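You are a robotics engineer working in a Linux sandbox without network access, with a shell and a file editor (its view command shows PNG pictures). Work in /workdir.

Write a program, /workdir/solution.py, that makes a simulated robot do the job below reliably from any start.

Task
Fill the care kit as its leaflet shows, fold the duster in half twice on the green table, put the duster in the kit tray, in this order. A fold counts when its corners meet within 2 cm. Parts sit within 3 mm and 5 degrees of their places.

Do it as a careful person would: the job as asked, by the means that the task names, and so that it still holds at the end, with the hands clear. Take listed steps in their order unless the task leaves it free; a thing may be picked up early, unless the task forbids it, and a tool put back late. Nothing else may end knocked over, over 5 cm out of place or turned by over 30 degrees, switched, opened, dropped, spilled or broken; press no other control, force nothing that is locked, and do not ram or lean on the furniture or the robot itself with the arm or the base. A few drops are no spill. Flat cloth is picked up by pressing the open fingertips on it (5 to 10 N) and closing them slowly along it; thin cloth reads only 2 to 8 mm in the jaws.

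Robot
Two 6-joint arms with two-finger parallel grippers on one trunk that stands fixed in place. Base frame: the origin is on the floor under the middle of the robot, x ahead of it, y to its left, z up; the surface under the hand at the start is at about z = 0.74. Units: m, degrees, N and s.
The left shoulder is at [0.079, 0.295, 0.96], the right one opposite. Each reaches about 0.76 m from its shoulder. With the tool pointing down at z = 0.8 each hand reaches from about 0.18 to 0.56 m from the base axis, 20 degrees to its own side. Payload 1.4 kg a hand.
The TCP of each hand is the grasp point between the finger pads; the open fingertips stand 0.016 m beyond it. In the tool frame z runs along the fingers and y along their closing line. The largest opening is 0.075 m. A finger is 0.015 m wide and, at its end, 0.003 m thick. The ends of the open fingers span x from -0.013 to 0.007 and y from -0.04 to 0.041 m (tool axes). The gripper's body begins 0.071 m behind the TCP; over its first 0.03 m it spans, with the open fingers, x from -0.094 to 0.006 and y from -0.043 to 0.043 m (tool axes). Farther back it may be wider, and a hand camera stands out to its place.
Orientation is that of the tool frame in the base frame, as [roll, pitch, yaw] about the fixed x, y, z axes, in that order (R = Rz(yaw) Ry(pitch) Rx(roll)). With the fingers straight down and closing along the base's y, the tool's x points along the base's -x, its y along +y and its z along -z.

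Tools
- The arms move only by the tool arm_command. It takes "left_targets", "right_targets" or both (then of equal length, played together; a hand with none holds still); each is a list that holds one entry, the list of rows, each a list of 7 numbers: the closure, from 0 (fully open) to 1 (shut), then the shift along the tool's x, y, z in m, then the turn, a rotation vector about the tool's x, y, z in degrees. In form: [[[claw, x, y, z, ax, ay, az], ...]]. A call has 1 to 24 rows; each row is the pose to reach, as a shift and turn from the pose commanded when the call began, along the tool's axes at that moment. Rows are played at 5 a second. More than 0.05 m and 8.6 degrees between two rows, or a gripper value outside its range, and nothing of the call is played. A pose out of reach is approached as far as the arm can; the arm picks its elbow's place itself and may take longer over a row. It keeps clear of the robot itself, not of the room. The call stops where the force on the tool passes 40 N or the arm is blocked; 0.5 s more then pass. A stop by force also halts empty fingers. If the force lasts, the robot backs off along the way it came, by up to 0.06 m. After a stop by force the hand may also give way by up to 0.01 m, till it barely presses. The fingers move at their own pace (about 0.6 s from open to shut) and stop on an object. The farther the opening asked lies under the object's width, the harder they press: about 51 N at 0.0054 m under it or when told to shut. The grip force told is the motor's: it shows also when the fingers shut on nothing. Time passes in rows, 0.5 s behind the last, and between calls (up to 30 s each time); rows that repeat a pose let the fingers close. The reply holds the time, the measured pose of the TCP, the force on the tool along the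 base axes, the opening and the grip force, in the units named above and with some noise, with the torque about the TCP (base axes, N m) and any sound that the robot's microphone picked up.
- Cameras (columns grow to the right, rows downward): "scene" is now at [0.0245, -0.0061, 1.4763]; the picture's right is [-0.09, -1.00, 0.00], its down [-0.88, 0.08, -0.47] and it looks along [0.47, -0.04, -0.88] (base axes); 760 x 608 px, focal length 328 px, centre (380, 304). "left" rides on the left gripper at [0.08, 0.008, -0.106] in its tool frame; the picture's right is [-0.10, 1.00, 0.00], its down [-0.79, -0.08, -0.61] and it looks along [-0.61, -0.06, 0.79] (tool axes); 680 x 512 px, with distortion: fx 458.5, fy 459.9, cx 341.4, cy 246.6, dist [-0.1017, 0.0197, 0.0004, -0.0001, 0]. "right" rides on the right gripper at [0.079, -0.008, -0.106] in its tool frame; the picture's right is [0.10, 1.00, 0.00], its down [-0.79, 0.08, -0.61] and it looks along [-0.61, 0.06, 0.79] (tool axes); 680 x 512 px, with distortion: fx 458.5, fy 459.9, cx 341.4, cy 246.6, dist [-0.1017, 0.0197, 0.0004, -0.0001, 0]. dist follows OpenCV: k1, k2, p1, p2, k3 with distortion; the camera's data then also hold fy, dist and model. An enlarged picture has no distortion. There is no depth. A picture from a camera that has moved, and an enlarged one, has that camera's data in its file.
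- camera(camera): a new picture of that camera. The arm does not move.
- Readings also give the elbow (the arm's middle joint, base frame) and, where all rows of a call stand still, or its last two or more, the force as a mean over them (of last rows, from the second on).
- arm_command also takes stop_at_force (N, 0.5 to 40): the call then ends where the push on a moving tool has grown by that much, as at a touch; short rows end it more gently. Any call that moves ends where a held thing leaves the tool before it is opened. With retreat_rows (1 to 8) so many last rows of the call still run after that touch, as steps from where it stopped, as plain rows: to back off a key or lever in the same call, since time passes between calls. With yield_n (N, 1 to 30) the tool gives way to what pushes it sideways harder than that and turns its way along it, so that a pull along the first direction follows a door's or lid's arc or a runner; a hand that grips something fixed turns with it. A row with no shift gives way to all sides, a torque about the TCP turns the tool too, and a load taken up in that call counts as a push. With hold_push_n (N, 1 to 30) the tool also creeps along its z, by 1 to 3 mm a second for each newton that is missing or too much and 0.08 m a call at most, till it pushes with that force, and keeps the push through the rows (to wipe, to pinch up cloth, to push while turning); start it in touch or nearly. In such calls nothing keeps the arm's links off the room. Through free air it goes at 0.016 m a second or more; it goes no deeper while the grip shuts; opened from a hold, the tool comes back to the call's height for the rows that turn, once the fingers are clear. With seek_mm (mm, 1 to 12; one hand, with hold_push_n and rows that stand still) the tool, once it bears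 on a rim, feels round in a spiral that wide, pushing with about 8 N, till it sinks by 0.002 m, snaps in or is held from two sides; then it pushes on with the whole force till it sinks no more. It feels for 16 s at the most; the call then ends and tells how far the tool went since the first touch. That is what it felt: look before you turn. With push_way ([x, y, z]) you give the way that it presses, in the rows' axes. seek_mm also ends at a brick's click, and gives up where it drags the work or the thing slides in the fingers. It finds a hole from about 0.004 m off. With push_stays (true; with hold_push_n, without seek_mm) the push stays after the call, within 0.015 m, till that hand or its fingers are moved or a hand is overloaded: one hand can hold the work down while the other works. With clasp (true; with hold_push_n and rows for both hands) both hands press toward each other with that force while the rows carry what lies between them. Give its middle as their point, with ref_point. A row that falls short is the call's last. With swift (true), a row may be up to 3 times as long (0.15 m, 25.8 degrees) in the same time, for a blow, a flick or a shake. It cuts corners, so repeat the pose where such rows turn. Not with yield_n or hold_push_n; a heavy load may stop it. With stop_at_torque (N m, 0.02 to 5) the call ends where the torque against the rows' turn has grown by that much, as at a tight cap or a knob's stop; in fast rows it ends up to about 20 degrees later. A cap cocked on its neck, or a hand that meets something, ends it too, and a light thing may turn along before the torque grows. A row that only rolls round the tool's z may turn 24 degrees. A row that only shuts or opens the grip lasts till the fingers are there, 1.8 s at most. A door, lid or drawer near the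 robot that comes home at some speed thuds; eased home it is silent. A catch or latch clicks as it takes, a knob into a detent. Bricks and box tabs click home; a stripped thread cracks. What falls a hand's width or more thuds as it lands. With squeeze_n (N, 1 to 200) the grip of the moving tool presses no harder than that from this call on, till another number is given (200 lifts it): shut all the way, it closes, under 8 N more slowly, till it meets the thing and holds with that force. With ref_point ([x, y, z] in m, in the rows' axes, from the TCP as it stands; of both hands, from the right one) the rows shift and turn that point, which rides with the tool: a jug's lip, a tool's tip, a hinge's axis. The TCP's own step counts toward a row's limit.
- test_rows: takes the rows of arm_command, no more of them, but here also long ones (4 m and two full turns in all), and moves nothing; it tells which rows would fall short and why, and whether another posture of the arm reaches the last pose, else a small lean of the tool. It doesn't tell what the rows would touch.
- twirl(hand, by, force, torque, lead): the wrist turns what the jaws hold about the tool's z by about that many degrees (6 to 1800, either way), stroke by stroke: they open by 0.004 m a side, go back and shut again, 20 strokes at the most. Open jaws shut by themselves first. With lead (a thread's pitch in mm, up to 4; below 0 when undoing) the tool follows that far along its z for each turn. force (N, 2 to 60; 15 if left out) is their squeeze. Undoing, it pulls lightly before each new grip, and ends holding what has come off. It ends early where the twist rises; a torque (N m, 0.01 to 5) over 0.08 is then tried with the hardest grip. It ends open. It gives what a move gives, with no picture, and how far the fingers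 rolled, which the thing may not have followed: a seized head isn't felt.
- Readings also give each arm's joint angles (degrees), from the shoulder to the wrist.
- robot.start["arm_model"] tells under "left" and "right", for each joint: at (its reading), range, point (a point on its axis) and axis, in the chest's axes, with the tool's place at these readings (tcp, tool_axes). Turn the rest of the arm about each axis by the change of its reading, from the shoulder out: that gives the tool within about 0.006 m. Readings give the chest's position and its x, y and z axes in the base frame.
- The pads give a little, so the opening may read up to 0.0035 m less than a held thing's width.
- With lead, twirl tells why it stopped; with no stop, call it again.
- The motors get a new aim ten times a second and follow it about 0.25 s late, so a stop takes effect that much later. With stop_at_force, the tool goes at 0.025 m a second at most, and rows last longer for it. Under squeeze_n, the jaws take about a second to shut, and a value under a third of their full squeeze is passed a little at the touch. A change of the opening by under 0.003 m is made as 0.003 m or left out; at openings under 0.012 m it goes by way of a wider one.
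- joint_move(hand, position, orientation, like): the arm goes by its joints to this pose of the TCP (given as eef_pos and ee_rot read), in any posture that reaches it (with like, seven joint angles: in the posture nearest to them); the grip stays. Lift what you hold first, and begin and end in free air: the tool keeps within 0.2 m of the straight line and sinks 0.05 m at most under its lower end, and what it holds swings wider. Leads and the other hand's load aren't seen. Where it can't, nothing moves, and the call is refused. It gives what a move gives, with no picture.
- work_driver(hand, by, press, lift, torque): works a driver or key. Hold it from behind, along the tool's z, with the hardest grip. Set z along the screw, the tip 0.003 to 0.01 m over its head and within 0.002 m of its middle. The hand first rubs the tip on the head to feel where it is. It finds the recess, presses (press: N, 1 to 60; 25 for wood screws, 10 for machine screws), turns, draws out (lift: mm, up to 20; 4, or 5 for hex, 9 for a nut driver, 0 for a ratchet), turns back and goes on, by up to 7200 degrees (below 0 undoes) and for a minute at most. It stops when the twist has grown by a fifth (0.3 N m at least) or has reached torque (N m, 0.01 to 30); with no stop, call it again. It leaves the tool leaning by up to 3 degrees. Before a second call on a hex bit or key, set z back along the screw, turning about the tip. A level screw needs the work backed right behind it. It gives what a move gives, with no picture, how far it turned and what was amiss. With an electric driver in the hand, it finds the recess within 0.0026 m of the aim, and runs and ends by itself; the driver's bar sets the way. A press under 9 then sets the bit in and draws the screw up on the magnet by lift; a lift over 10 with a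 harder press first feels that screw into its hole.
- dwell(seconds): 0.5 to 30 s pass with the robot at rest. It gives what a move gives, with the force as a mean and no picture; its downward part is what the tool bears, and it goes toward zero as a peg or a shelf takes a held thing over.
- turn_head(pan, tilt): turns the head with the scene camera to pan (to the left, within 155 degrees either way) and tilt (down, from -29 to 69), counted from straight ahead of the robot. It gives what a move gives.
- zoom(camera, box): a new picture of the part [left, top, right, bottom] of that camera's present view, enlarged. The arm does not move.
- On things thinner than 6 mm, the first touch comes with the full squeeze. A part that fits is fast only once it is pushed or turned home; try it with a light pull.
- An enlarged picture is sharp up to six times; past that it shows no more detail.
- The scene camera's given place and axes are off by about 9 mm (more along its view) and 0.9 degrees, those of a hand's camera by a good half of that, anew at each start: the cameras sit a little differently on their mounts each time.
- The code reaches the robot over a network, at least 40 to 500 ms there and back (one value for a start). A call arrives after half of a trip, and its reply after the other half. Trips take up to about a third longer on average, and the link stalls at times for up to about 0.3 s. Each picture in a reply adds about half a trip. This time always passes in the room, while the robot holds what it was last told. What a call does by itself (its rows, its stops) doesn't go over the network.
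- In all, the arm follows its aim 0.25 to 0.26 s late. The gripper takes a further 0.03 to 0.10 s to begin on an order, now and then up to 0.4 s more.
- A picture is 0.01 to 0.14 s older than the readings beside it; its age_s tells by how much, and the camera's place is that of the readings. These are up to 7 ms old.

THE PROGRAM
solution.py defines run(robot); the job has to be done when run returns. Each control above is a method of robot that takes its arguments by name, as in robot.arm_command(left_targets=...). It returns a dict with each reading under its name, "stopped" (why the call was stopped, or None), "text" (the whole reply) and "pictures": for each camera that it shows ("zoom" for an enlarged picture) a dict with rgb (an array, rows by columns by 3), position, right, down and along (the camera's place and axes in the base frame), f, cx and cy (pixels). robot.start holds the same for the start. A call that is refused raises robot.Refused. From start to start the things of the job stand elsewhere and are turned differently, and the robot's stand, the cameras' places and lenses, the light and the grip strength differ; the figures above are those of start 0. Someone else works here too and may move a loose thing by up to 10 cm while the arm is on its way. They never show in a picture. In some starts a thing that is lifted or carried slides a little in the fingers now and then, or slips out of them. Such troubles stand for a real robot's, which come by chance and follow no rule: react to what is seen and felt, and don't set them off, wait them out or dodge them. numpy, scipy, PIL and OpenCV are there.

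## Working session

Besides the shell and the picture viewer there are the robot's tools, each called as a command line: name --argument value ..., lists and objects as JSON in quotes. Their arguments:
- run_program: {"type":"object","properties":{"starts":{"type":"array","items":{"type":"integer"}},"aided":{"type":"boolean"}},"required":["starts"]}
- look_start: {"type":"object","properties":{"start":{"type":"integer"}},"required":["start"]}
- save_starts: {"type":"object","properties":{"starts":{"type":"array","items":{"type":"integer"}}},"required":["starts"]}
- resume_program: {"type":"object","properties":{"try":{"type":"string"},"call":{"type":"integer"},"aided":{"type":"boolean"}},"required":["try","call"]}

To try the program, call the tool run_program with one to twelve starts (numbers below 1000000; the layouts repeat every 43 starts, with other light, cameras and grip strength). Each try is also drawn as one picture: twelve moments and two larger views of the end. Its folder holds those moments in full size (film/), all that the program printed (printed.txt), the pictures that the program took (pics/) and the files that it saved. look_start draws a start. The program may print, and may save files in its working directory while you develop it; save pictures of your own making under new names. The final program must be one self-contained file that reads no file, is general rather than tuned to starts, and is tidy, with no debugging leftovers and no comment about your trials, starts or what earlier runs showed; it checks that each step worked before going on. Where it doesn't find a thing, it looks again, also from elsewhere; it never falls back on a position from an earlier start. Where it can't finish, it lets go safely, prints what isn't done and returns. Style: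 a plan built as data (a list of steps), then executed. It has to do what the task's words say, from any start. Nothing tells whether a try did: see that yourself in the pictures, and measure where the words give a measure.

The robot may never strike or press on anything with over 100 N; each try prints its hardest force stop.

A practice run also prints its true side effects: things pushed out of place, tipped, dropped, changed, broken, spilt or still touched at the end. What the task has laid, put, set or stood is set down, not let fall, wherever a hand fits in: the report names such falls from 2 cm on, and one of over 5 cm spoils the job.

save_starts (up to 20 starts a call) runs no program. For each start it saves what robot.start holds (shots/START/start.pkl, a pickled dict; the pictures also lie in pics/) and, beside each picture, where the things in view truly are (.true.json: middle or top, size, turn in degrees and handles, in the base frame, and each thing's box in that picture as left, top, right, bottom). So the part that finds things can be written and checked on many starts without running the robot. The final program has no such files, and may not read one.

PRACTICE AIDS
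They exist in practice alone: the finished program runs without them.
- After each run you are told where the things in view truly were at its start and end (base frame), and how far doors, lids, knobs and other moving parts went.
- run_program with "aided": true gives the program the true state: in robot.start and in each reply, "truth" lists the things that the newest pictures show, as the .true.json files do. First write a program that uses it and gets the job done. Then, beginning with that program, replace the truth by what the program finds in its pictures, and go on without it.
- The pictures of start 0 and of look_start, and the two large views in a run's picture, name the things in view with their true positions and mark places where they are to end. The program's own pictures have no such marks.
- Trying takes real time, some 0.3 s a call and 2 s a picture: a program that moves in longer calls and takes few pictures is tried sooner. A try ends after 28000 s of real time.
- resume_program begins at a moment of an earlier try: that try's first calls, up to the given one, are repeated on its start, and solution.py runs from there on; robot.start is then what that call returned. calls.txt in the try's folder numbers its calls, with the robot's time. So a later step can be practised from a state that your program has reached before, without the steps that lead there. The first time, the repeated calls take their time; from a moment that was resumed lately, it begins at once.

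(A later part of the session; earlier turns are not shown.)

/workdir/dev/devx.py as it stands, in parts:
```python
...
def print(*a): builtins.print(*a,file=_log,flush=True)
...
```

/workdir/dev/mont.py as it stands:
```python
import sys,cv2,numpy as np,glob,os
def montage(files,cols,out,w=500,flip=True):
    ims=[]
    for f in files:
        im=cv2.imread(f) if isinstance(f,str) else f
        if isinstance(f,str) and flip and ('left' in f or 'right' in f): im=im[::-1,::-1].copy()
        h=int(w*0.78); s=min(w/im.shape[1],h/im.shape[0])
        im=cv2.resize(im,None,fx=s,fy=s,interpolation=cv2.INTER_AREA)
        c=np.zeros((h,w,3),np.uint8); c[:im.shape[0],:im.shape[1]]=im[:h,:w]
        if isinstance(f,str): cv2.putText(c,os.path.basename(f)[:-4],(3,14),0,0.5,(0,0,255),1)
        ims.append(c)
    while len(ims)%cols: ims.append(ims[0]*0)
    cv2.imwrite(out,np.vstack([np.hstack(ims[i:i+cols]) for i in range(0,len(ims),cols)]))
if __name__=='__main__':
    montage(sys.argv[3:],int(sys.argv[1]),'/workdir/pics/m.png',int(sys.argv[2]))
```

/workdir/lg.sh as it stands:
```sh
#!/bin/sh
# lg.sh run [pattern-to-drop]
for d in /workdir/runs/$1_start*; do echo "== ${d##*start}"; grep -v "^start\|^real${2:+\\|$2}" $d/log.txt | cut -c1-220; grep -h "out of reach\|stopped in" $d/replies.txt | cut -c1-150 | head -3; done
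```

run_program --starts '[0,8,30,26,20,28]' --aided true

```text
start 0: the program ran to its end; ended at 246 s after 129 calls; force stops 0; side effects: none; picture: runs/024_start0/film.png
truly, at the start (base frame, m): polish tin middle [0.356, 0.335, 0.755], turned 120.0 degrees; oil bottle middle [0.445, 0.283, 0.779], turned 68.0 degrees; buffing brush middle [0.637, 0.288, 0.759], turned 42.0 degrees; filler stick middle [0.701, 0.227, 0.765], turned -64.0 degrees; filler stick middle [0.264, 0.264, 0.765], turned -78.0 degrees; duster middle [0.423, 0.032, 0.74], its own corners [[0.253, 0.196, 0.741], [0.262, -0.128, 0.741], [0.585, -0.125, 0.741], [0.576, 0.198, 0.741]], 100% lying open; green table top [0.535, -0.02, 0.74], turned -90.0 degrees; kit tray top [0.389, -0.286, 0.745], turned -90.0 degrees; kit tray middle [0.43, -0.286, 0.753], turned -90.0 degrees
truly, at the end (base frame, m): polish tin middle [0.356, 0.335, 0.755], turned 120.0 degrees; oil bottle middle [0.445, 0.283, 0.779], turned 68.0 degrees; buffing brush middle [0.637, 0.288, 0.759], turned 42.0 degrees; filler stick middle [0.701, 0.227, 0.765], turned -64.0 degrees; filler stick middle [0.264, 0.264, 0.765], turned -78.0 degrees; duster middle [0.394, -0.272, 0.752], its own corners [[0.467, -0.356, 0.746], [0.487, -0.337, 0.746], [0.489, -0.334, 0.749], [0.45, -0.345, 0.745]], 27% lying open; green table top [0.535, -0.02, 0.74], turned -90.0 degrees; kit tray top [0.389, -0.286, 0.745], turned -90.0 degrees; kit tray middle [0.43, -0.286, 0.753], turned -90.0 degrees; care kit leaflet middle [0.737, -0.172, 0.873], turned -89.0 degrees

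start 8: the program ran to its end; ended at 263 s after 123 calls; force stops 0; side effects: none; picture: runs/024_start8/film.png
truly, at the start (base frame, m): polish tin middle [0.301, 0.248, 0.755], turned 179.0 degrees; oil bottle middle [0.621, 0.328, 0.779], turned 78.0 degrees; buffing brush middle [0.386, 0.275, 0.759], turned 40.0 degrees; filler stick middle [0.478, 0.333, 0.765], turned -32.0 degrees; filler stick middle [0.456, 0.285, 0.765], turned -167.0 degrees; duster middle [0.434, 0.024, 0.74], its own corners [[0.269, 0.193, 0.741], [0.268, -0.131, 0.741], [0.591, -0.137, 0.741], [0.592, 0.186, 0.741]], 100% lying open; green table top [0.535, -0.02, 0.74], turned -90.0 degrees; kit tray top [0.389, -0.286, 0.745], turned -90.0 degrees; kit tray middle [0.43, -0.286, 0.753], turned -90.0 degrees
truly, at the end (base frame, m): polish tin middle [0.301, 0.248, 0.755], turned 179.0 degrees; oil bottle middle [0.621, 0.328, 0.779], turned 78.0 degrees; buffing brush middle [0.386, 0.275, 0.759], turned 40.0 degrees; filler stick middle [0.478, 0.333, 0.765], turned -32.0 degrees; filler stick middle [0.456, 0.285, 0.765], turned -167.0 degrees; duster middle [0.394, -0.267, 0.756], its own corners [[0.48, -0.188, 0.746], [0.459, -0.198, 0.747], [0.471, -0.198, 0.747], [0.448, -0.188, 0.746]], 23% lying open; green table top [0.535, -0.02, 0.74], turned -90.0 degrees; kit tray top [0.389, -0.286, 0.745], turned -90.0 degrees

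start 30: the program ran to its end; ended at 273 s after 130 calls; force stops 0; side effects: none; picture: runs/024_start30/film.png
truly, at the start (base frame, m): polish tin middle [0.379, 0.441, 0.755], turned -51.0 degrees; oil bottle middle [0.397, 0.304, 0.779], turned 178.0 degrees; buffing brush middle [0.605, 0.307, 0.759], turned 144.0 degrees; filler stick middle [0.347, 0.27, 0.765], turned -53.0 degrees; filler stick middle [0.492, 0.451, 0.765], turned -105.0 degrees; duster middle [0.452, 0.068, 0.74], its own corners [[0.27, 0.22, 0.741], [0.301, -0.102, 0.741], [0.623, -0.078, 0.741], [0.592, 0.244, 0.741]], 100% lying open; green table top [0.535, 0.03, 0.74], turned -90.0 degrees; kit tray top [0.389, -0.236, 0.745], turned -90.0 degrees; kit tray middle [0.43, -0.236, 0.753], turned -90.0 degrees
truly, at the end (base frame, m): polish tin middle [0.379, 0.441, 0.755], turned -51.0 degrees; oil bottle middle [0.397, 0.304, 0.779], turned 178.0 degrees; buffing brush middle [0.605, 0.307, 0.759], turned 144.0 degrees; filler stick middle [0.347, 0.27, 0.765], turned -53.0 degrees; filler stick middle [0.492, 0.451, 0.765], turned -105.0 degrees; duster middle [0.388, -0.231, 0.753], its own corners [[0.488, -0.157, 0.746], [0.487, -0.175, 0.747], [0.467, -0.165, 0.748], [0.365, -0.125, 0.763]], 30% lying open; green table top [0.535, 0.03, 0.74], turned -90.0 degrees; kit tray top [0.389, -0.236, 0.745], turned -90.0 degrees

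start 26: the program ran to its end; ended at 311 s after 131 calls; force stops 0; side effects: none; picture: runs/024_start26/film.png
truly, at the start (base frame, m): polish tin middle [0.307, 0.231, 0.755], turned -177.0 degrees; oil bottle middle [0.482, 0.204, 0.779], turned -85.0 degrees; buffing brush middle [0.605, 0.262, 0.759], turned 98.0 degrees; filler stick middle [0.368, 0.268, 0.765], turned -46.0 degrees; filler stick middle [0.535, 0.211, 0.765], turned -162.0 degrees; duster middle [0.427, -0.013, 0.74], its own corners [[0.267, 0.161, 0.741], [0.256, -0.162, 0.741], [0.579, -0.18, 0.741], [0.59, 0.143, 0.741]], 100% lying open; green table top [0.535, -0.07, 0.74], turned -90.0 degrees; kit tray top [0.389, -0.336, 0.745], turned -90.0 degrees; kit tray middle [0.43, -0.336, 0.753], turned -90.0 degrees
truly, at the end (base frame, m): polish tin middle [0.307, 0.231, 0.755], turned -177.0 degrees; oil bottle middle [0.482, 0.204, 0.779], turned -85.0 degrees; buffing brush middle [0.605, 0.262, 0.759], turned 98.0 degrees; filler stick middle [0.368, 0.268, 0.765], turned -46.0 degrees; filler stick middle [0.535, 0.211, 0.765], turned -162.0 degrees; duster middle [0.374, -0.322, 0.754], its own corners [[0.419, -0.225, 0.756], [0.404, -0.231, 0.75], [0.409, -0.229, 0.752], [0.39, -0.225, 0.761]], 24% lying open; green table top [0.535, -0.07, 0.74], turned -90.0 degrees; kit tray top [0.389, -0.336, 0.745], turned -90.0 degrees

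start 20: the program ran to its end; ended at 329 s after 134 calls; force stops 1, the hardest at 46 N; side effects: none; picture: runs/024_start20/film.png
truly, at the start (base frame, m): polish tin middle [0.699, 0.158, 0.755], turned 107.0 degrees; oil bottle middle [0.356, 0.321, 0.779], turned -22.0 degrees; buffing brush middle [0.277, 0.382, 0.759], turned -9.0 degrees; filler stick middle [0.501, 0.25, 0.765], turned -168.0 degrees; filler stick middle [0.353, 0.246, 0.765], turned -26.0 degrees; duster middle [0.42, 0.011, 0.74], its own corners [[0.242, 0.168, 0.741], [0.265, -0.155, 0.741], [0.587, -0.139, 0.741], [0.565, 0.183, 0.741]], 100% lying open; green table top [0.535, -0.02, 0.74], turned -90.0 degrees; kit tray top [0.389, -0.286, 0.745], turned -90.0 degrees; kit tray middle [0.43, -0.286, 0.753], turned -90.0 degrees
truly, at the end (base frame, m): polish tin middle [0.699, 0.158, 0.755], turned 107.0 degrees; oil bottle middle [0.356, 0.321, 0.779], turned -22.0 degrees; buffing brush middle [0.277, 0.382, 0.759], turned -9.0 degrees; filler stick middle [0.501, 0.25, 0.765], turned -168.0 degrees; filler stick middle [0.353, 0.246, 0.765], turned -26.0 degrees; duster middle [0.384, -0.28, 0.75], its own corners [[0.492, -0.214, 0.746], [0.458, -0.212, 0.747], [0.457, -0.212, 0.748], [0.443, -0.185, 0.746]], 31% lying open; green table top [0.535, -0.02, 0.74], turned -90.0 degrees; kit tray top [0.389, -0.286, 0.745], turned -90.0 degrees

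start 28: the program ran to its end; ended at 276 s after 139 calls; force stops 1, the hardest at 47 N; side effects: none; picture: runs/024_start28/film.png
truly, at the start (base frame, m): polish tin middle [0.632, 0.287, 0.755], turned 166.0 degrees; oil bottle middle [0.336, 0.251, 0.779], turned -75.0 degrees; buffing brush middle [0.282, 0.401, 0.759], turned -177.0 degrees; filler stick middle [0.551, 0.331, 0.765], turned 133.0 degrees; filler stick middle [0.334, 0.373, 0.765], turned -18.0 degrees; duster middle [0.435, 0.049, 0.74], its own corners [[0.238, 0.181, 0.741], [0.303, -0.136, 0.741], [0.621, -0.077, 0.741], [0.556, 0.239, 0.741]], 100% lying open; green table top [0.535, -0.02, 0.74], turned -90.0 degrees; kit tray top [0.389, -0.286, 0.745], turned -90.0 degrees; kit tray middle [0.43, -0.286, 0.753], turned -90.0 degrees
truly, at the end (base frame, m): polish tin middle [0.632, 0.287, 0.755], turned 166.0 degrees; oil bottle middle [0.336, 0.251, 0.779], turned -75.0 degrees; buffing brush middle [0.282, 0.401, 0.759], turned -177.0 degrees; filler stick middle [0.551, 0.331, 0.765], turned 133.0 degrees; filler stick middle [0.334, 0.373, 0.765], turned -18.0 degrees; duster middle [0.4, -0.293, 0.751], its own corners [[0.455, -0.374, 0.746], [0.45, -0.385, 0.747], [0.454, -0.385, 0.748], [0.436, -0.335, 0.746]], 26% lying open; green table top [0.535, -0.02, 0.74], turned -90.0 degrees; kit tray top [0.389, -0.286, 0.745], turned -90.0 degrees
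```

```bash
cd /workdir && ./lg.sh 024 "^f1\|^ hang \[\|^fold1\|^ plan\|^turned\|^pinched\|^f2\|^left off\|^open\|^regrip\|^laid\|^END\|^hang\|^over"
```

```text
== 0
 pressed [[1.4, 0.0, 1.0], [-1.4, -0.6, -1.2]] shut [[4.5, -2.2, 1.0], [1.1, 2.4, -1.1]] w [0.0018, 0.0013]
 laid [2.8, 12.0] [2.8, 13.0]
GAPS [1.8, 12.0] [1.8, 13.0]
 spinplan [[(66, 22), (66, 22)], [(66, 22), (66, 22)], [(66, 22), (52, 22)]]
 spun None [1.6, -0.8] [[3.7, -0.2, 1.2], [2.6, 0.2, -0.2]]
GAPS [-11.1, 4.8] [-11.0, 0.8] angle -3 len 323.7
strip [-85.8, 71.6, 334.5, 307.7] skew 0
 truth mid off [-5.9, 5.2]
 pressed [[0.2, -0.1, 2.0], [0.1, 2.2, 0.0]] shut [[4.2, -2.7, 2.9], [3.9, 3.3, 0.5]] w [0.0025, 0.0025]
 gath [[31.1, 21.0], [38.9, 32.0]]
 up [0.0025, 0.0025] None 49.0
 laid 23.3
  left off SPREAD 21.9 [[11.1, -8.1], [-4.1, 7.7], [-1.1, 6.7], [-5.9, -6.4]] w 0.0025
 reach [129.5, 110.6, -8.6]
 room [102, 117, 51]
  hang SPREAD 42.6 [[-4.1, -11.6], [5.5, 14.6], [9.5, 16.7], [-10.9, -19.7]] w 0.0025
 room [44, 66, 58]
  over SPREAD 52.6 [[-12.4, 8.0], [14.8, -3.5], [22.0, -13.4], [-24.4, 8.8]] w 0.0025
 room [72, 115, 112, 90]
  laid SPREAD 39.8 [[-5.5, -13.1], [13.1, 6.2], [15.1, 9.3], [-22.7, -2.4]] w 0.0025
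  END SPREAD 40.7 [[-6.0, -13.1], [13.6, 6.2], [15.6, 9.3], [-23.2, -2.4]] w 0.02
 intray [89.7, -58.0, 1.5]
stopped in row 19 (right hand): the held thing left the tool; the commanded pose is now the measured one
stopped in row 2 (right hand): the held thing left the tool; the commanded pose is now the measured one
right hand out of reach, approached as far as the arm can: row 7 (row 7: the arm would meet the robot's body; short by 0.01 m and 0.0 degrees)
== 20
 pressed [[-0.2, 1.5, 0.7], [-0.4, 0.2, -2.2]] shut [[3.2, -0.6, 0.5], [1.6, 1.2, -1.9]] w [0.0019, 0.0017]
 laid [2.0, 6.0] [0.0, 6.0]
GAPS [3.0, 6.0] [0.0, 6.0]
 spinplan [[(66, 22), (66, 22)], [(66, 22), (66, 22)], [(66, 22), (49, 22)]]
 spun None [1.6, -1.3] [[6.9, -1.6, 1.6], [0.3, 0.6, -1.0]]
GAPS [-3.0, 3.0] [-6.0, -1.0] angle -3 len 319.5
strip [-85.4, 71.5, 325.0, 319.6] skew -1
 truth mid off [-3.8, 0.7]
 pressed [[0.7, 0.0, 1.1], [-0.7, 2.5, 1.5]] shut [[3.1, -1.2, 2.0], [3.3, 3.6, -1.1]] w [0.0023, 0.0025]
 gath [[19.1, 23.0], [38.0, 27.0]]
 up [0.0023, 0.0025] None 46.4
 laid 42.2
  left off SPREAD 41.8 [[27.0, -6.6], [-7.0, -1.5], [-8.0, -0.5], [-12.0, 8.6]] w 0.0025
  open SPREAD 41.8 [[27.0, -6.6], [-7.0, -1.5], [-8.0, -0.5], [-12.0, 8.6]] w 0.0246
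  regrip SPREAD 41.8 [[27.0, -6.1], [-7.0, -2.0], [-8.0, -1.0], [-12.0, 9.1]] w 0.0019
 reach [147.3, 118.0, -6.3]
 room [134, 95, 59, 26, 11]
  laid SPREAD 56.1 [[28.7, -8.4], [-4.3, -6.2], [-5.3, -6.2], [-19.2, 20.8]] w 0.0017
  END SPREAD 56.9 [[29.5, -8.4], [-4.5, -6.2], [-5.5, -6.2], [-19.4, 20.8]] w 0.0206
 intray [72.7, 80.6, 1.7]
stopped in row 9 (right hand): the force on the tool passed its limit at 46 N (the readings are from after the stop); the commanded pose is now the me
right hand out of reach, approached as far as the arm can: row 6 (row 6: joint 6 at its end (1 is at the shoulder); short by 0.009 m and 0.0 degrees)
== 26
 pressed [[-0.0, -0.1, -1.4], [-0.2, 0.3, -0.9]] shut [[2.3, -1.3, -1.3], [1.3, 0.8, -0.6]] w [0.0018, 0.0018]
 laid [2.9, 6.0] [1.9, 6.0]
GAPS [1.9, 6.0] [1.9, 6.0]
 spinplan [[(66, 22), (66, 22)], [(66, 22), (66, 22)], [(66, 22), (33, 22)]]
 spun None [-0.3, 0.2] [[4.6, -0.7, -0.7], [1.7, 1.0, 0.3]]
GAPS [-5.0, 2.9] [-5.0, 1.9] angle -3 len 322.8
strip [-87.6, 68.5, 328.5, 308.3] skew -3
 truth mid off [-3.3, 1.8]
 pressed [[-0.4, 0.0, -0.9], [0.8, 0.9, -0.6]] shut [[3.7, -1.2, -0.6], [5.0, 5.8, 0.1]] w [0.003, 0.0024]
 gath [[31.2, 27.3], [37.1, 30.4]]
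 up [0.003, 0.0024] None 31.7
 laid 28.6
  left off SPREAD 27.2 [[15.0, -2.3], [-3.0, 1.5], [-0.0, 0.5], [-12.0, 0.4]] w 0.0024
  open SPREAD 27.2 [[15.0, -2.6], [-3.0, 2.2], [-0.0, 0.2], [-12.0, 0.1]] w 0.0252
  regrip SPREAD 27.2 [[14.5, -2.8], [-2.5, 2.0], [0.5, 1.0], [-12.5, -0.1]] w 0.0026
 reach [126.8, 124.0, -7.7]
 room [112, 99, 60, 15, -6]
  laid SPREAD 29.3 [[13.7, 2.6], [-1.2, -3.5], [2.8, -1.5], [-15.3, 2.3]] w 0.0026
  END SPREAD 29.4 [[13.5, 2.6], [-1.5, -3.5], [3.5, -1.5], [-15.5, 2.3]] w 0.0196
 intray [18.2, 107.1, 9.8]
stopped in row 19 (left hand): the held thing left the tool; the commanded pose is now the measured one
right hand out of reach, approached as far as the arm can: row 21 (row 21: joint 6 at its end (1 is at the shoulder); short by 0.011 m and 1.0 degrees
right hand out of reach, approached as far as the arm can: row 2 (row 2: joint 6 at its end (1 is at the shoulder); short by 0.007 m and 0.0 degrees)
== 28
 pressed [[-1.2, 0.0, 0.8], [0.6, 1.1, -0.6]] shut [[3.6, -0.7, 1.1], [0.7, 1.1, -1.0]] w [0.0018, 0.0017]
 laid [1.0, 6.0] [0.0, 6.0]
GAPS [1.0, 6.0] [0.0, 5.0]
 spinplan [[(66, 22), (66, 22)], [(66, 22), (66, 22)], [(66, 22), (54, 22)]]
 spun None [1.7, -0.4] [[6.8, -1.9, 0.8], [0.3, 1.7, -0.2]]
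GAPS [-4.0, 3.0] [-6.0, -1.0] angle -4 len 321.0
strip [-88.0, 69.1, 327.5, 317.6] skew -2
 truth mid off [-3.5, 1.5]
 pressed [[0.6, -1.6, 0.9], [-0.3, -0.3, -1.0]] shut [[4.4, -5.7, 1.9], [2.1, 1.9, -0.1]] w [0.0024, 0.0024]
 gath [[22.4, 21.9], [40.1, 25.9]]
 up [0.0024, 0.0024] None 52.8
 laid 27.3
  left off SPREAD 26.4 [[-0.0, -6.0], [7.0, 5.0], [8.0, 7.0], [-15.0, -6.0]] w 0.0024
  open SPREAD 26.9 [[0.2, -6.5], [6.3, 5.5], [8.3, 7.5], [-14.8, -6.5]] w 0.0248
  regrip SPREAD 22.5 [[2.0, -6.5], [5.0, 5.5], [6.0, 6.5], [-13.0, -5.5]] w 0.0022
 reach [132.8, 105.4, -14.2]
 room [117, 105, 40]
  hang SPREAD 21.9 [[-6.5, 4.8], [8.5, -0.3], [9.5, -1.3], [-11.5, -3.2]] w 0.0022
 room [34, 56, 44]
  over SPREAD 30.1 [[-2.5, -3.0], [1.5, -7.0], [3.5, -8.0], [-2.5, 18.0]] w 0.0022
 room [59, 104, 137, 113]
  laid SPREAD 52.5 [[7.0, -4.3], [1.0, -15.3], [4.0, -15.3], [-11.9, 34.8]] w 0.0022
  END SPREAD 53.2 [[6.2, -4.3], [1.2, -15.3], [5.2, -15.3], [-12.7, 34.8]] w 0.0203
 intray [59.2, -83.6, 1.7]
stopped in row 11 (left hand): the held thing left the tool; the commanded pose is now the measured one
stopped in row 9 (right hand): the force on the tool passed its limit at 47 N (the readings are from after the stop); the commanded pose is now the me
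== 30
 pressed [[0.3, -0.1, 2.8], [0.5, -0.6, -0.5]] shut [[2.9, 0.1, 2.4], [2.5, 0.1, -0.6]] w [0.0019, 0.0017]
 laid [5.0, 5.0] [-1.0, 5.0]
GAPS [5.0, 5.0] [-1.0, 5.0]
 spinplan [[(66, 22), (66, 22)], [(66, 22), (66, 22)], [(66, 22), (57, 22)]]
 spun None [3.3, 0.3] [[3.9, -1.5, 4.0], [-1.0, 3.6, 0.4]]
GAPS [-2.0, 5.0] [-4.0, -1.0] angle -2 len 319.4
strip [-85.8, 71.9, 324.2, 319.1] skew 1
 truth mid off [-3.7, -0.7]
 pressed [[-0.5, 0.3, 3.9], [-0.8, 2.0, 1.9]] shut [[-0.2, -0.0, 4.1], [0.5, 2.2, 0.7]] w [0.0024, 0.0022]
 gath [[23.0, 15.0], [37.0, 28.0]]
 up [0.0024, 0.0022] None 42.2
 laid 55.9
  left off SPREAD 56.8 [[-6.3, 5.5], [24.8, -14.3], [6.8, -3.5], [-25.3, 12.3]] w 0.0022
  open SPREAD 56.8 [[-6.3, 6.2], [24.8, -14.6], [6.8, -3.7], [-25.3, 12.1]] w 0.0253
  regrip SPREAD 57.3 [[-6.0, 6.7], [25.1, -15.1], [6.0, -4.2], [-25.1, 12.6]] w 0.0024
 reach [123.6, 122.3, -5.2]
 room [132, 113, 82, 58, 33]
  laid SPREAD 132.8 [[36.3, -1.3], [35.4, -19.3], [15.3, -9.4], [-86.9, 30.0]] w 0.0024
  END SPREAD 132.8 [[36.3, -1.3], [35.4, -19.3], [15.3, -9.4], [-86.9, 30.0]] w 0.0196
 intray [63.9, 80.0, 6.0]
== 8
 pressed [[0.4, -0.8, 0.8], [-1.7, -0.0, -1.0]] shut [[2.3, -0.7, 0.6], [0.7, 0.7, -0.9]] w [0.0018, 0.0018]
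 laid [4.0, 4.0] [-1.0, 4.0]
GAPS [4.0, 4.0] [-1.0, 4.0]
 spinplan [[(66, 22), (66, 22)], [(66, 22), (66, 22)], [(66, 22), (35, 22)]]
 spun None [1.4, -0.3] [[5.2, -1.0, 1.1], [0.4, 0.5, 0.3]]
GAPS [-3.0, 4.0] [-3.0, -2.0] angle -3 len 321.5
strip [-85.2, 71.2, 324.2, 320.1] skew 0
 truth mid off [-2.6, 0.4]
 pressed [[0.4, -0.5, 1.4], [-2.7, -0.9, -0.8]] shut [[4.3, -2.3, 1.9], [0.3, 2.2, -0.2]] w [0.0108, 0.0024]
 gath [[30.0, 26.0], [36.0, 28.0]]
 up [0.0033, 0.0024] None 53.1
 laid 84.3
  left off SPREAD 82.6 [[13.5, -2.8], [17.5, 2.2], [25.5, -4.9], [-56.5, 5.5]] w 0.0024
 reach [106.1, 114.5, -8.3]
 room [128, 117, 80, 45, 29]
  laid SPREAD 32.1 [[15.5, 4.7], [-5.5, -5.2], [6.5, -6.3], [-16.5, 6.8]] w 0.0024
  END SPREAD 32.0 [[15.5, 4.9], [-5.5, -5.0], [6.5, -5.0], [-16.5, 5.1]] w 0.0198
 intray [74.6, 93.4, 1.5]
stopped in row 21 (right hand): the held thing left the tool; the commanded pose is now the measured one
```

```bash
cd /workdir && F=""; for s in 0 20 26 30; do L=($(ls runs/024_start$s/pics/*_zoom.png)); n=${#L[@]}; python3 - <<E
import glob
L=sorted(glob.glob('runs/024_start$s/pics/*_zoom.png')); print($s,[l[-12:-9] for l in L[7:]])
E
done
```

```text
0 ['060', '078', '081', '091', '093', '112', '114', '131', '133', '136', '143', '145', '150', '153', '158']
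20 ['060', '078', '081', '091', '093', '111', '113', '128', '130', '132', '139', '144', '150', '155', '161']
26 ['060', '078', '081', '091', '093', '111', '113', '129', '131', '134', '141', '144', '148', '152', '158']
30 ['060', '078', '081', '091', '093', '112', '114', '129', '131', '133', '140', '144', '148', '152', '157']
```

```bash
cd /workdir && R=runs/024_start; python3 dev/mont.py 5 380 ${R}0/pics/{114,131,133,143,158}_zoom.png ${R}20/pics/{113,128,130,139,161}_zoom.png ${R}26/pics/{113,129,131,141,158}_zoom.png ${R}30/pics/{114,129,131,140,157}_zoom.png
```

```text
(no output)
```

View /workdir/pics/m.png

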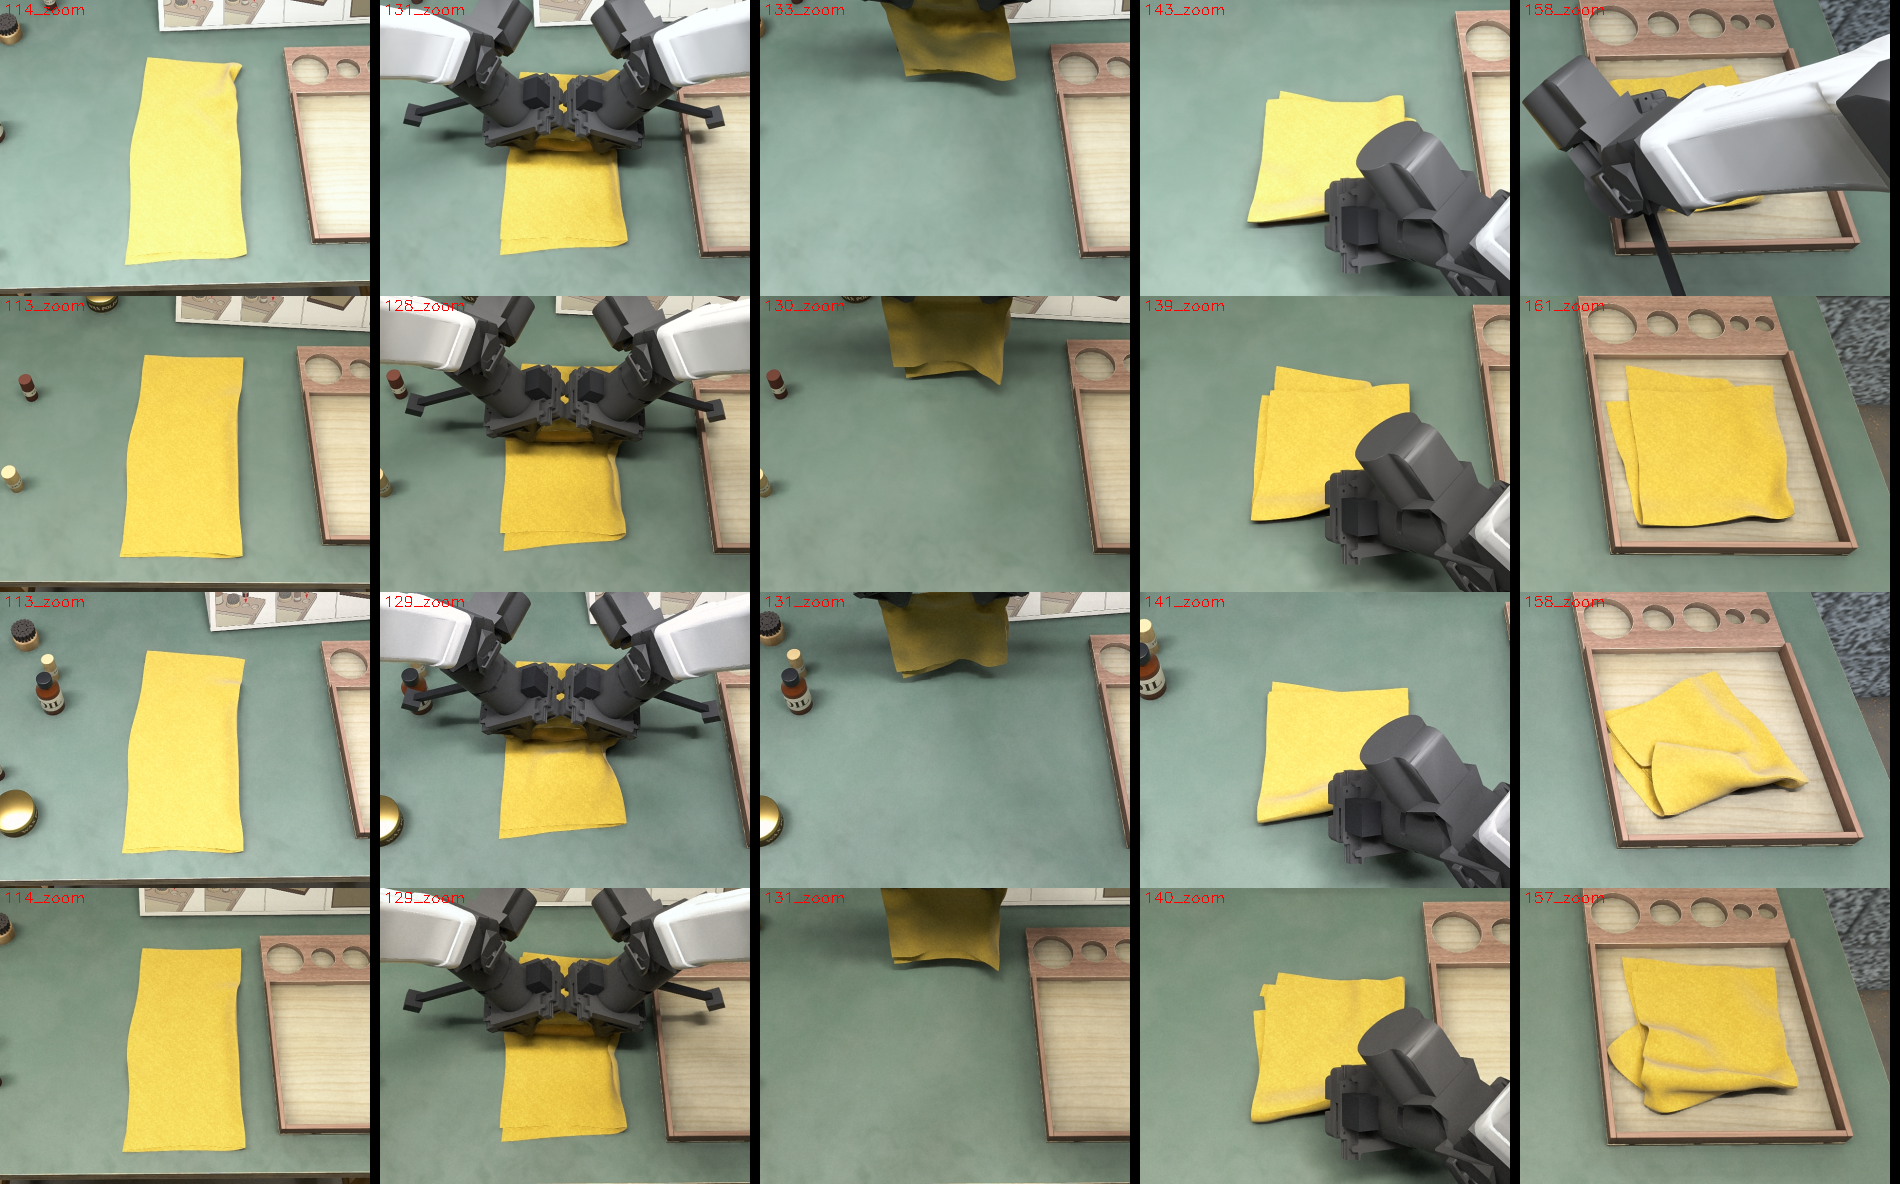

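```bash
cd /workdir && for s in 26 8 0 20; do echo == $s; grep "^turned\|^pinched\|^f2\|^left off" runs/024_start$s/log.txt; done; python3 dev/mont.py 2 900 runs/024_start26/pics/{129,131,134,141}_zoom.png
```

```text
== 26
turned [[260, 84, 1], [582, 66, 1], [587, 64, 1], [265, 81, 2]] top 0.756 open 0.51
pinched [[291, 81, 1], [555, 71, 1], [557, 70, 1], [302, 80, 2]] top 0.774 open 0.4
f2 up [[515, 58, 20], [530, 62, 39], [540, 62, 39], [513, 65, 39]] top 0.94 open 0.07
f2 laid [[494, 63, 1], [477, 69, 3], [479, 68, 3], [466, 68, 1]] top 0.777 open 0.24
left off [[491, 64, 1], [473, 68, 3], [476, 67, 3], [464, 66, 1]] top 0.776 open 0.25
== 8
turned [[252, 85, 1], [573, 65, 1], [576, 67, 2], [255, 81, 2]] top 0.756 open 0.52
pinched [[282, 83, 1], [547, 64, 1], [548, 66, 2], [291, 82, 2]] top 0.77 open 0.41
f2 up [[509, 66, 16], [539, 68, 42], [543, 61, 38], [492, 76, 43]] top 0.937 open 0.12
f2 laid [[466, 61, 1], [470, 66, 2], [478, 60, 2], [394, 67, 1]] top 0.777 open 0.23
left off [[465, 59, 1], [469, 64, 1], [477, 57, 3], [395, 67, 1]] top 0.774 open 0.24
== 0
turned [[248, 83, 1], [571, 66, 1], [582, 65, 2], [259, 78, 2]] top 0.761 open 0.51
pinched [[279, 80, 1], [550, 65, 1], [550, 66, 2], [298, 82, 2]] top 0.774 open 0.41
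f2 up [[529, 55, 22], [553, 67, 50], [568, 66, 50], [530, 55, 41]] top 0.941 open 0.1
f2 laid [[488, 52, 1], [472, 68, 1], [475, 67, 1], [470, 54, 1]] top 0.781 open 0.24
left off [[487, 53, 1], [472, 68, 1], [475, 68, 1], [470, 54, 1]] top 0.781 open 0.25
== 20
turned [[255, 86, 1], [574, 66, 1], [580, 67, 2], [258, 83, 2]] top 0.756 open 0.52
pinched [[274, 78, 1], [551, 67, 1], [553, 66, 1], [296, 83, 2]] top 0.773 open 0.42
f2 up [[523, 59, 9], [526, 63, 43], [549, 65, 47], [518, 74, 44]] top 0.944 open 0.07
f2 laid [[509, 57, 1], [475, 62, 2], [474, 63, 3], [470, 73, 1]] top 0.774 open 0.27
left off [[508, 57, 1], [474, 62, 2], [473, 63, 3], [469, 72, 1]] top 0.771 open 0.28
```

View /workdir/pics/m.png

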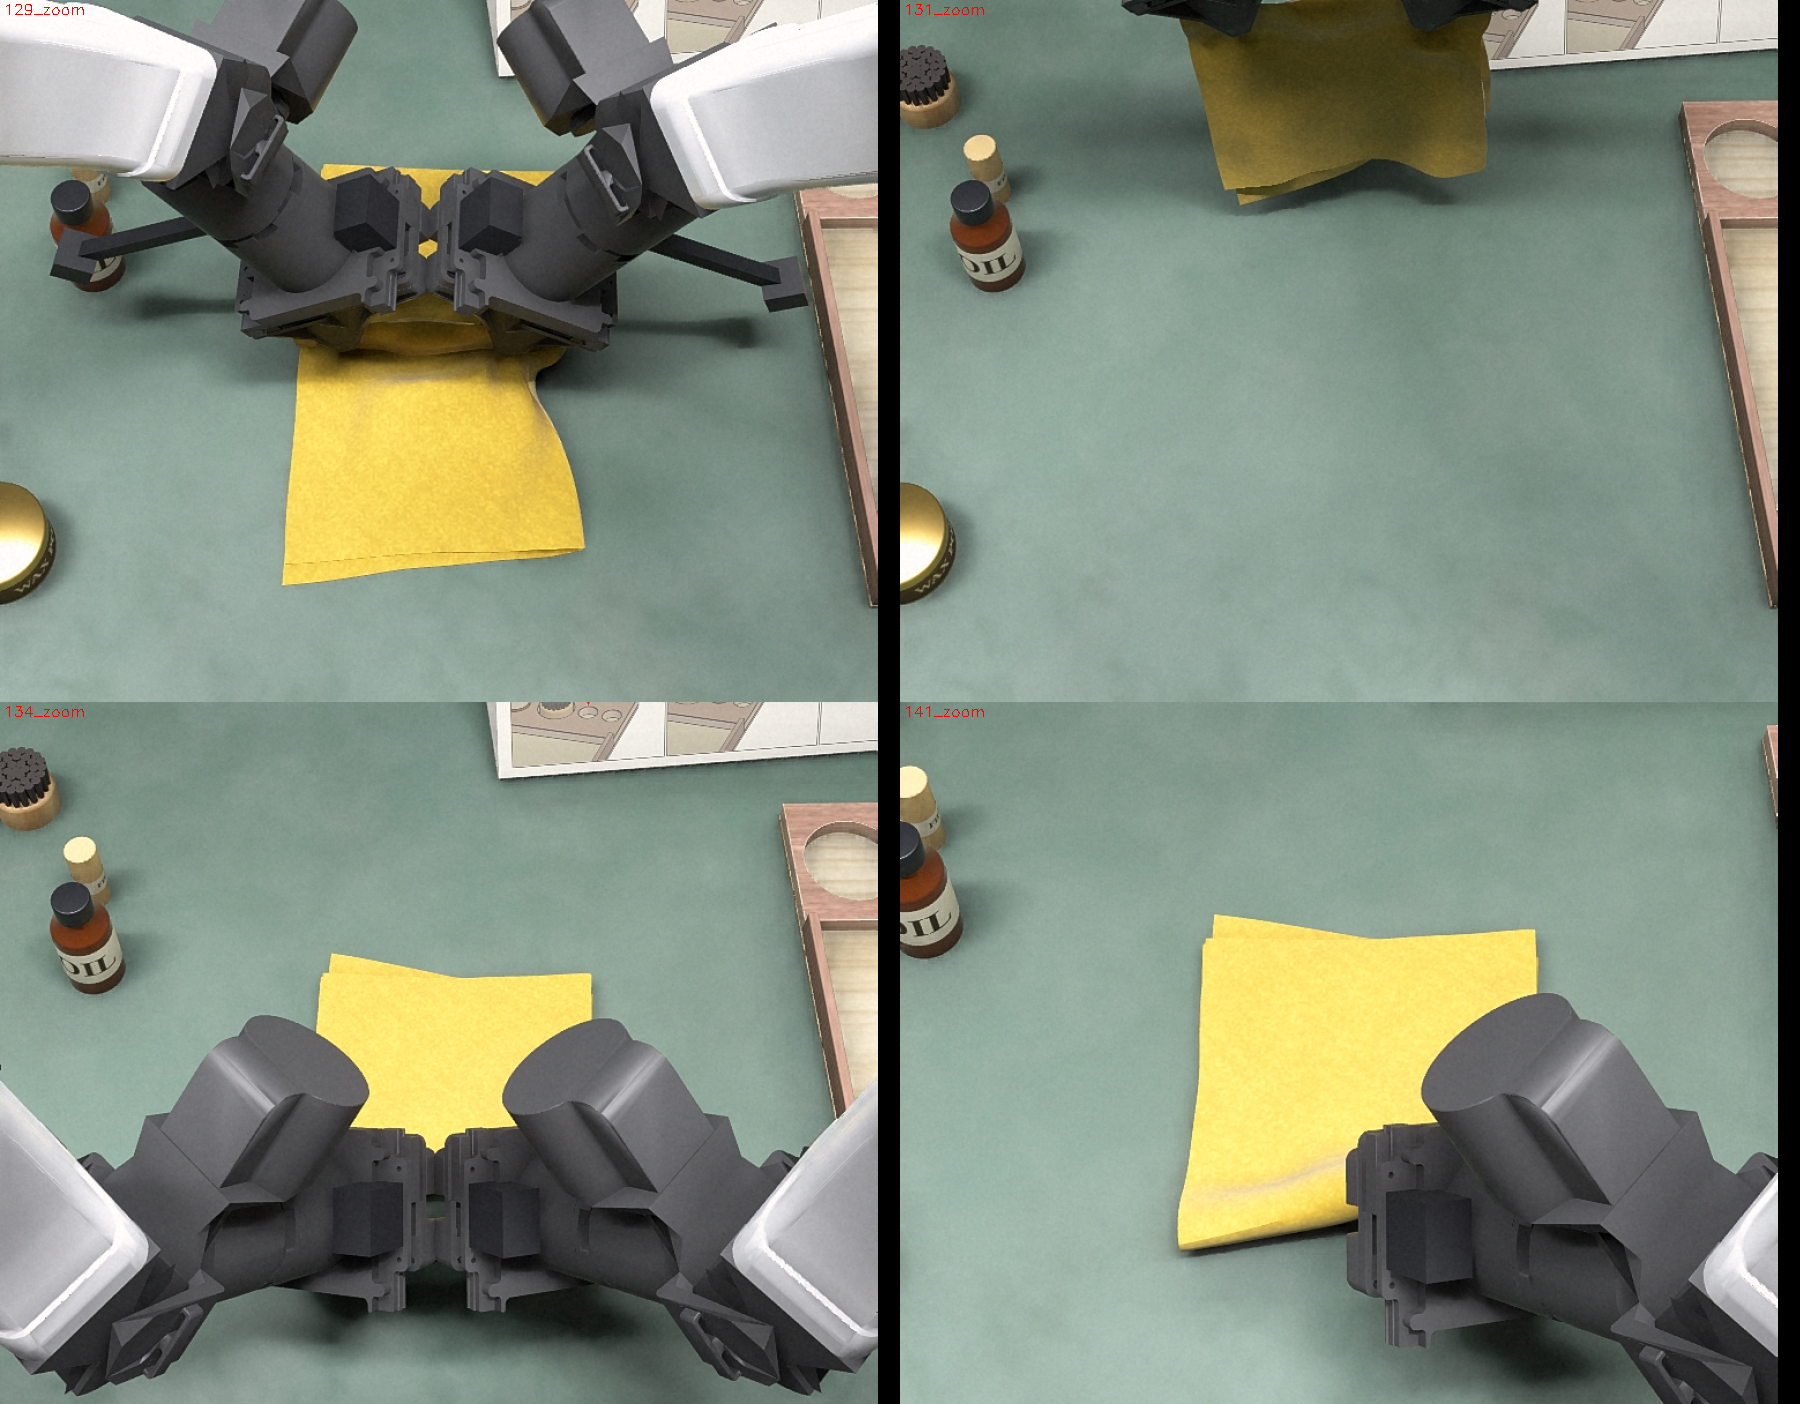

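```bash
cd /workdir; grep "^hang\|^over\|^laid\|^regrip" runs/024_start{0,28}/log.txt; ls runs/024_start28/pics | grep png | tail -9 | tr '\n' ' '; ls runs/024_start28/film; R=runs/024_start; L=($(ls ${R}28/pics/*.png | tail -7)); python3 dev/mont.py 4 470 ${R}0/pics/{145,150,153}_zoom.png ${L[@]:0:1} ${L[@]:3:4}
```

```text
runs/024_start0/log.txt:hang [[458, 27, 10], [467, 53, 25], [471, 55, 27], [451, 19, 18]] top 0.972 open 0.11
runs/024_start0/log.txt:over [[476, -333, 25], [503, -344, 43], [510, -354, 45], [464, -332, 34]] top 0.982 open 0.11
runs/024_start0/log.txt:laid [[471, -348, 6], [490, -328, 6], [492, -325, 9], [454, -337, 5]] top 0.785 open 0.24
runs/024_start28/log.txt:regrip [[474, 47, 1], [477, 59, 1], [478, 60, 1], [459, 48, 1]] top 0.777 open 0.25
runs/024_start28/log.txt:hang [[477, 25, 1], [492, 20, 7], [493, 19, 7], [472, 17, 1]] top 0.948 open 0.11
runs/024_start28/log.txt:over [[468, -398, 10], [471, -402, 31], [473, -403, 32], [468, -377, 18]] top 0.972 open 0.11
runs/024_start28/log.txt:laid [[461, -381, 6], [455, -392, 7], [458, -392, 8], [442, -342, 6]] top 0.782 open 0.24
135_zoom.png 142_zoom.png 147_zoom.png 148_right.png 153_zoom.png 156_zoom.png 160_zoom.png 164_zoom.png 168_zoom.png 00_0s.png
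01_11s.png
02_28s.png
03_49s.png
04_66s.png
05_89s.png
06_122s.png
07_140s.png
08_170s.png
09_191s.png
10_234s.png
11_276s.png
```

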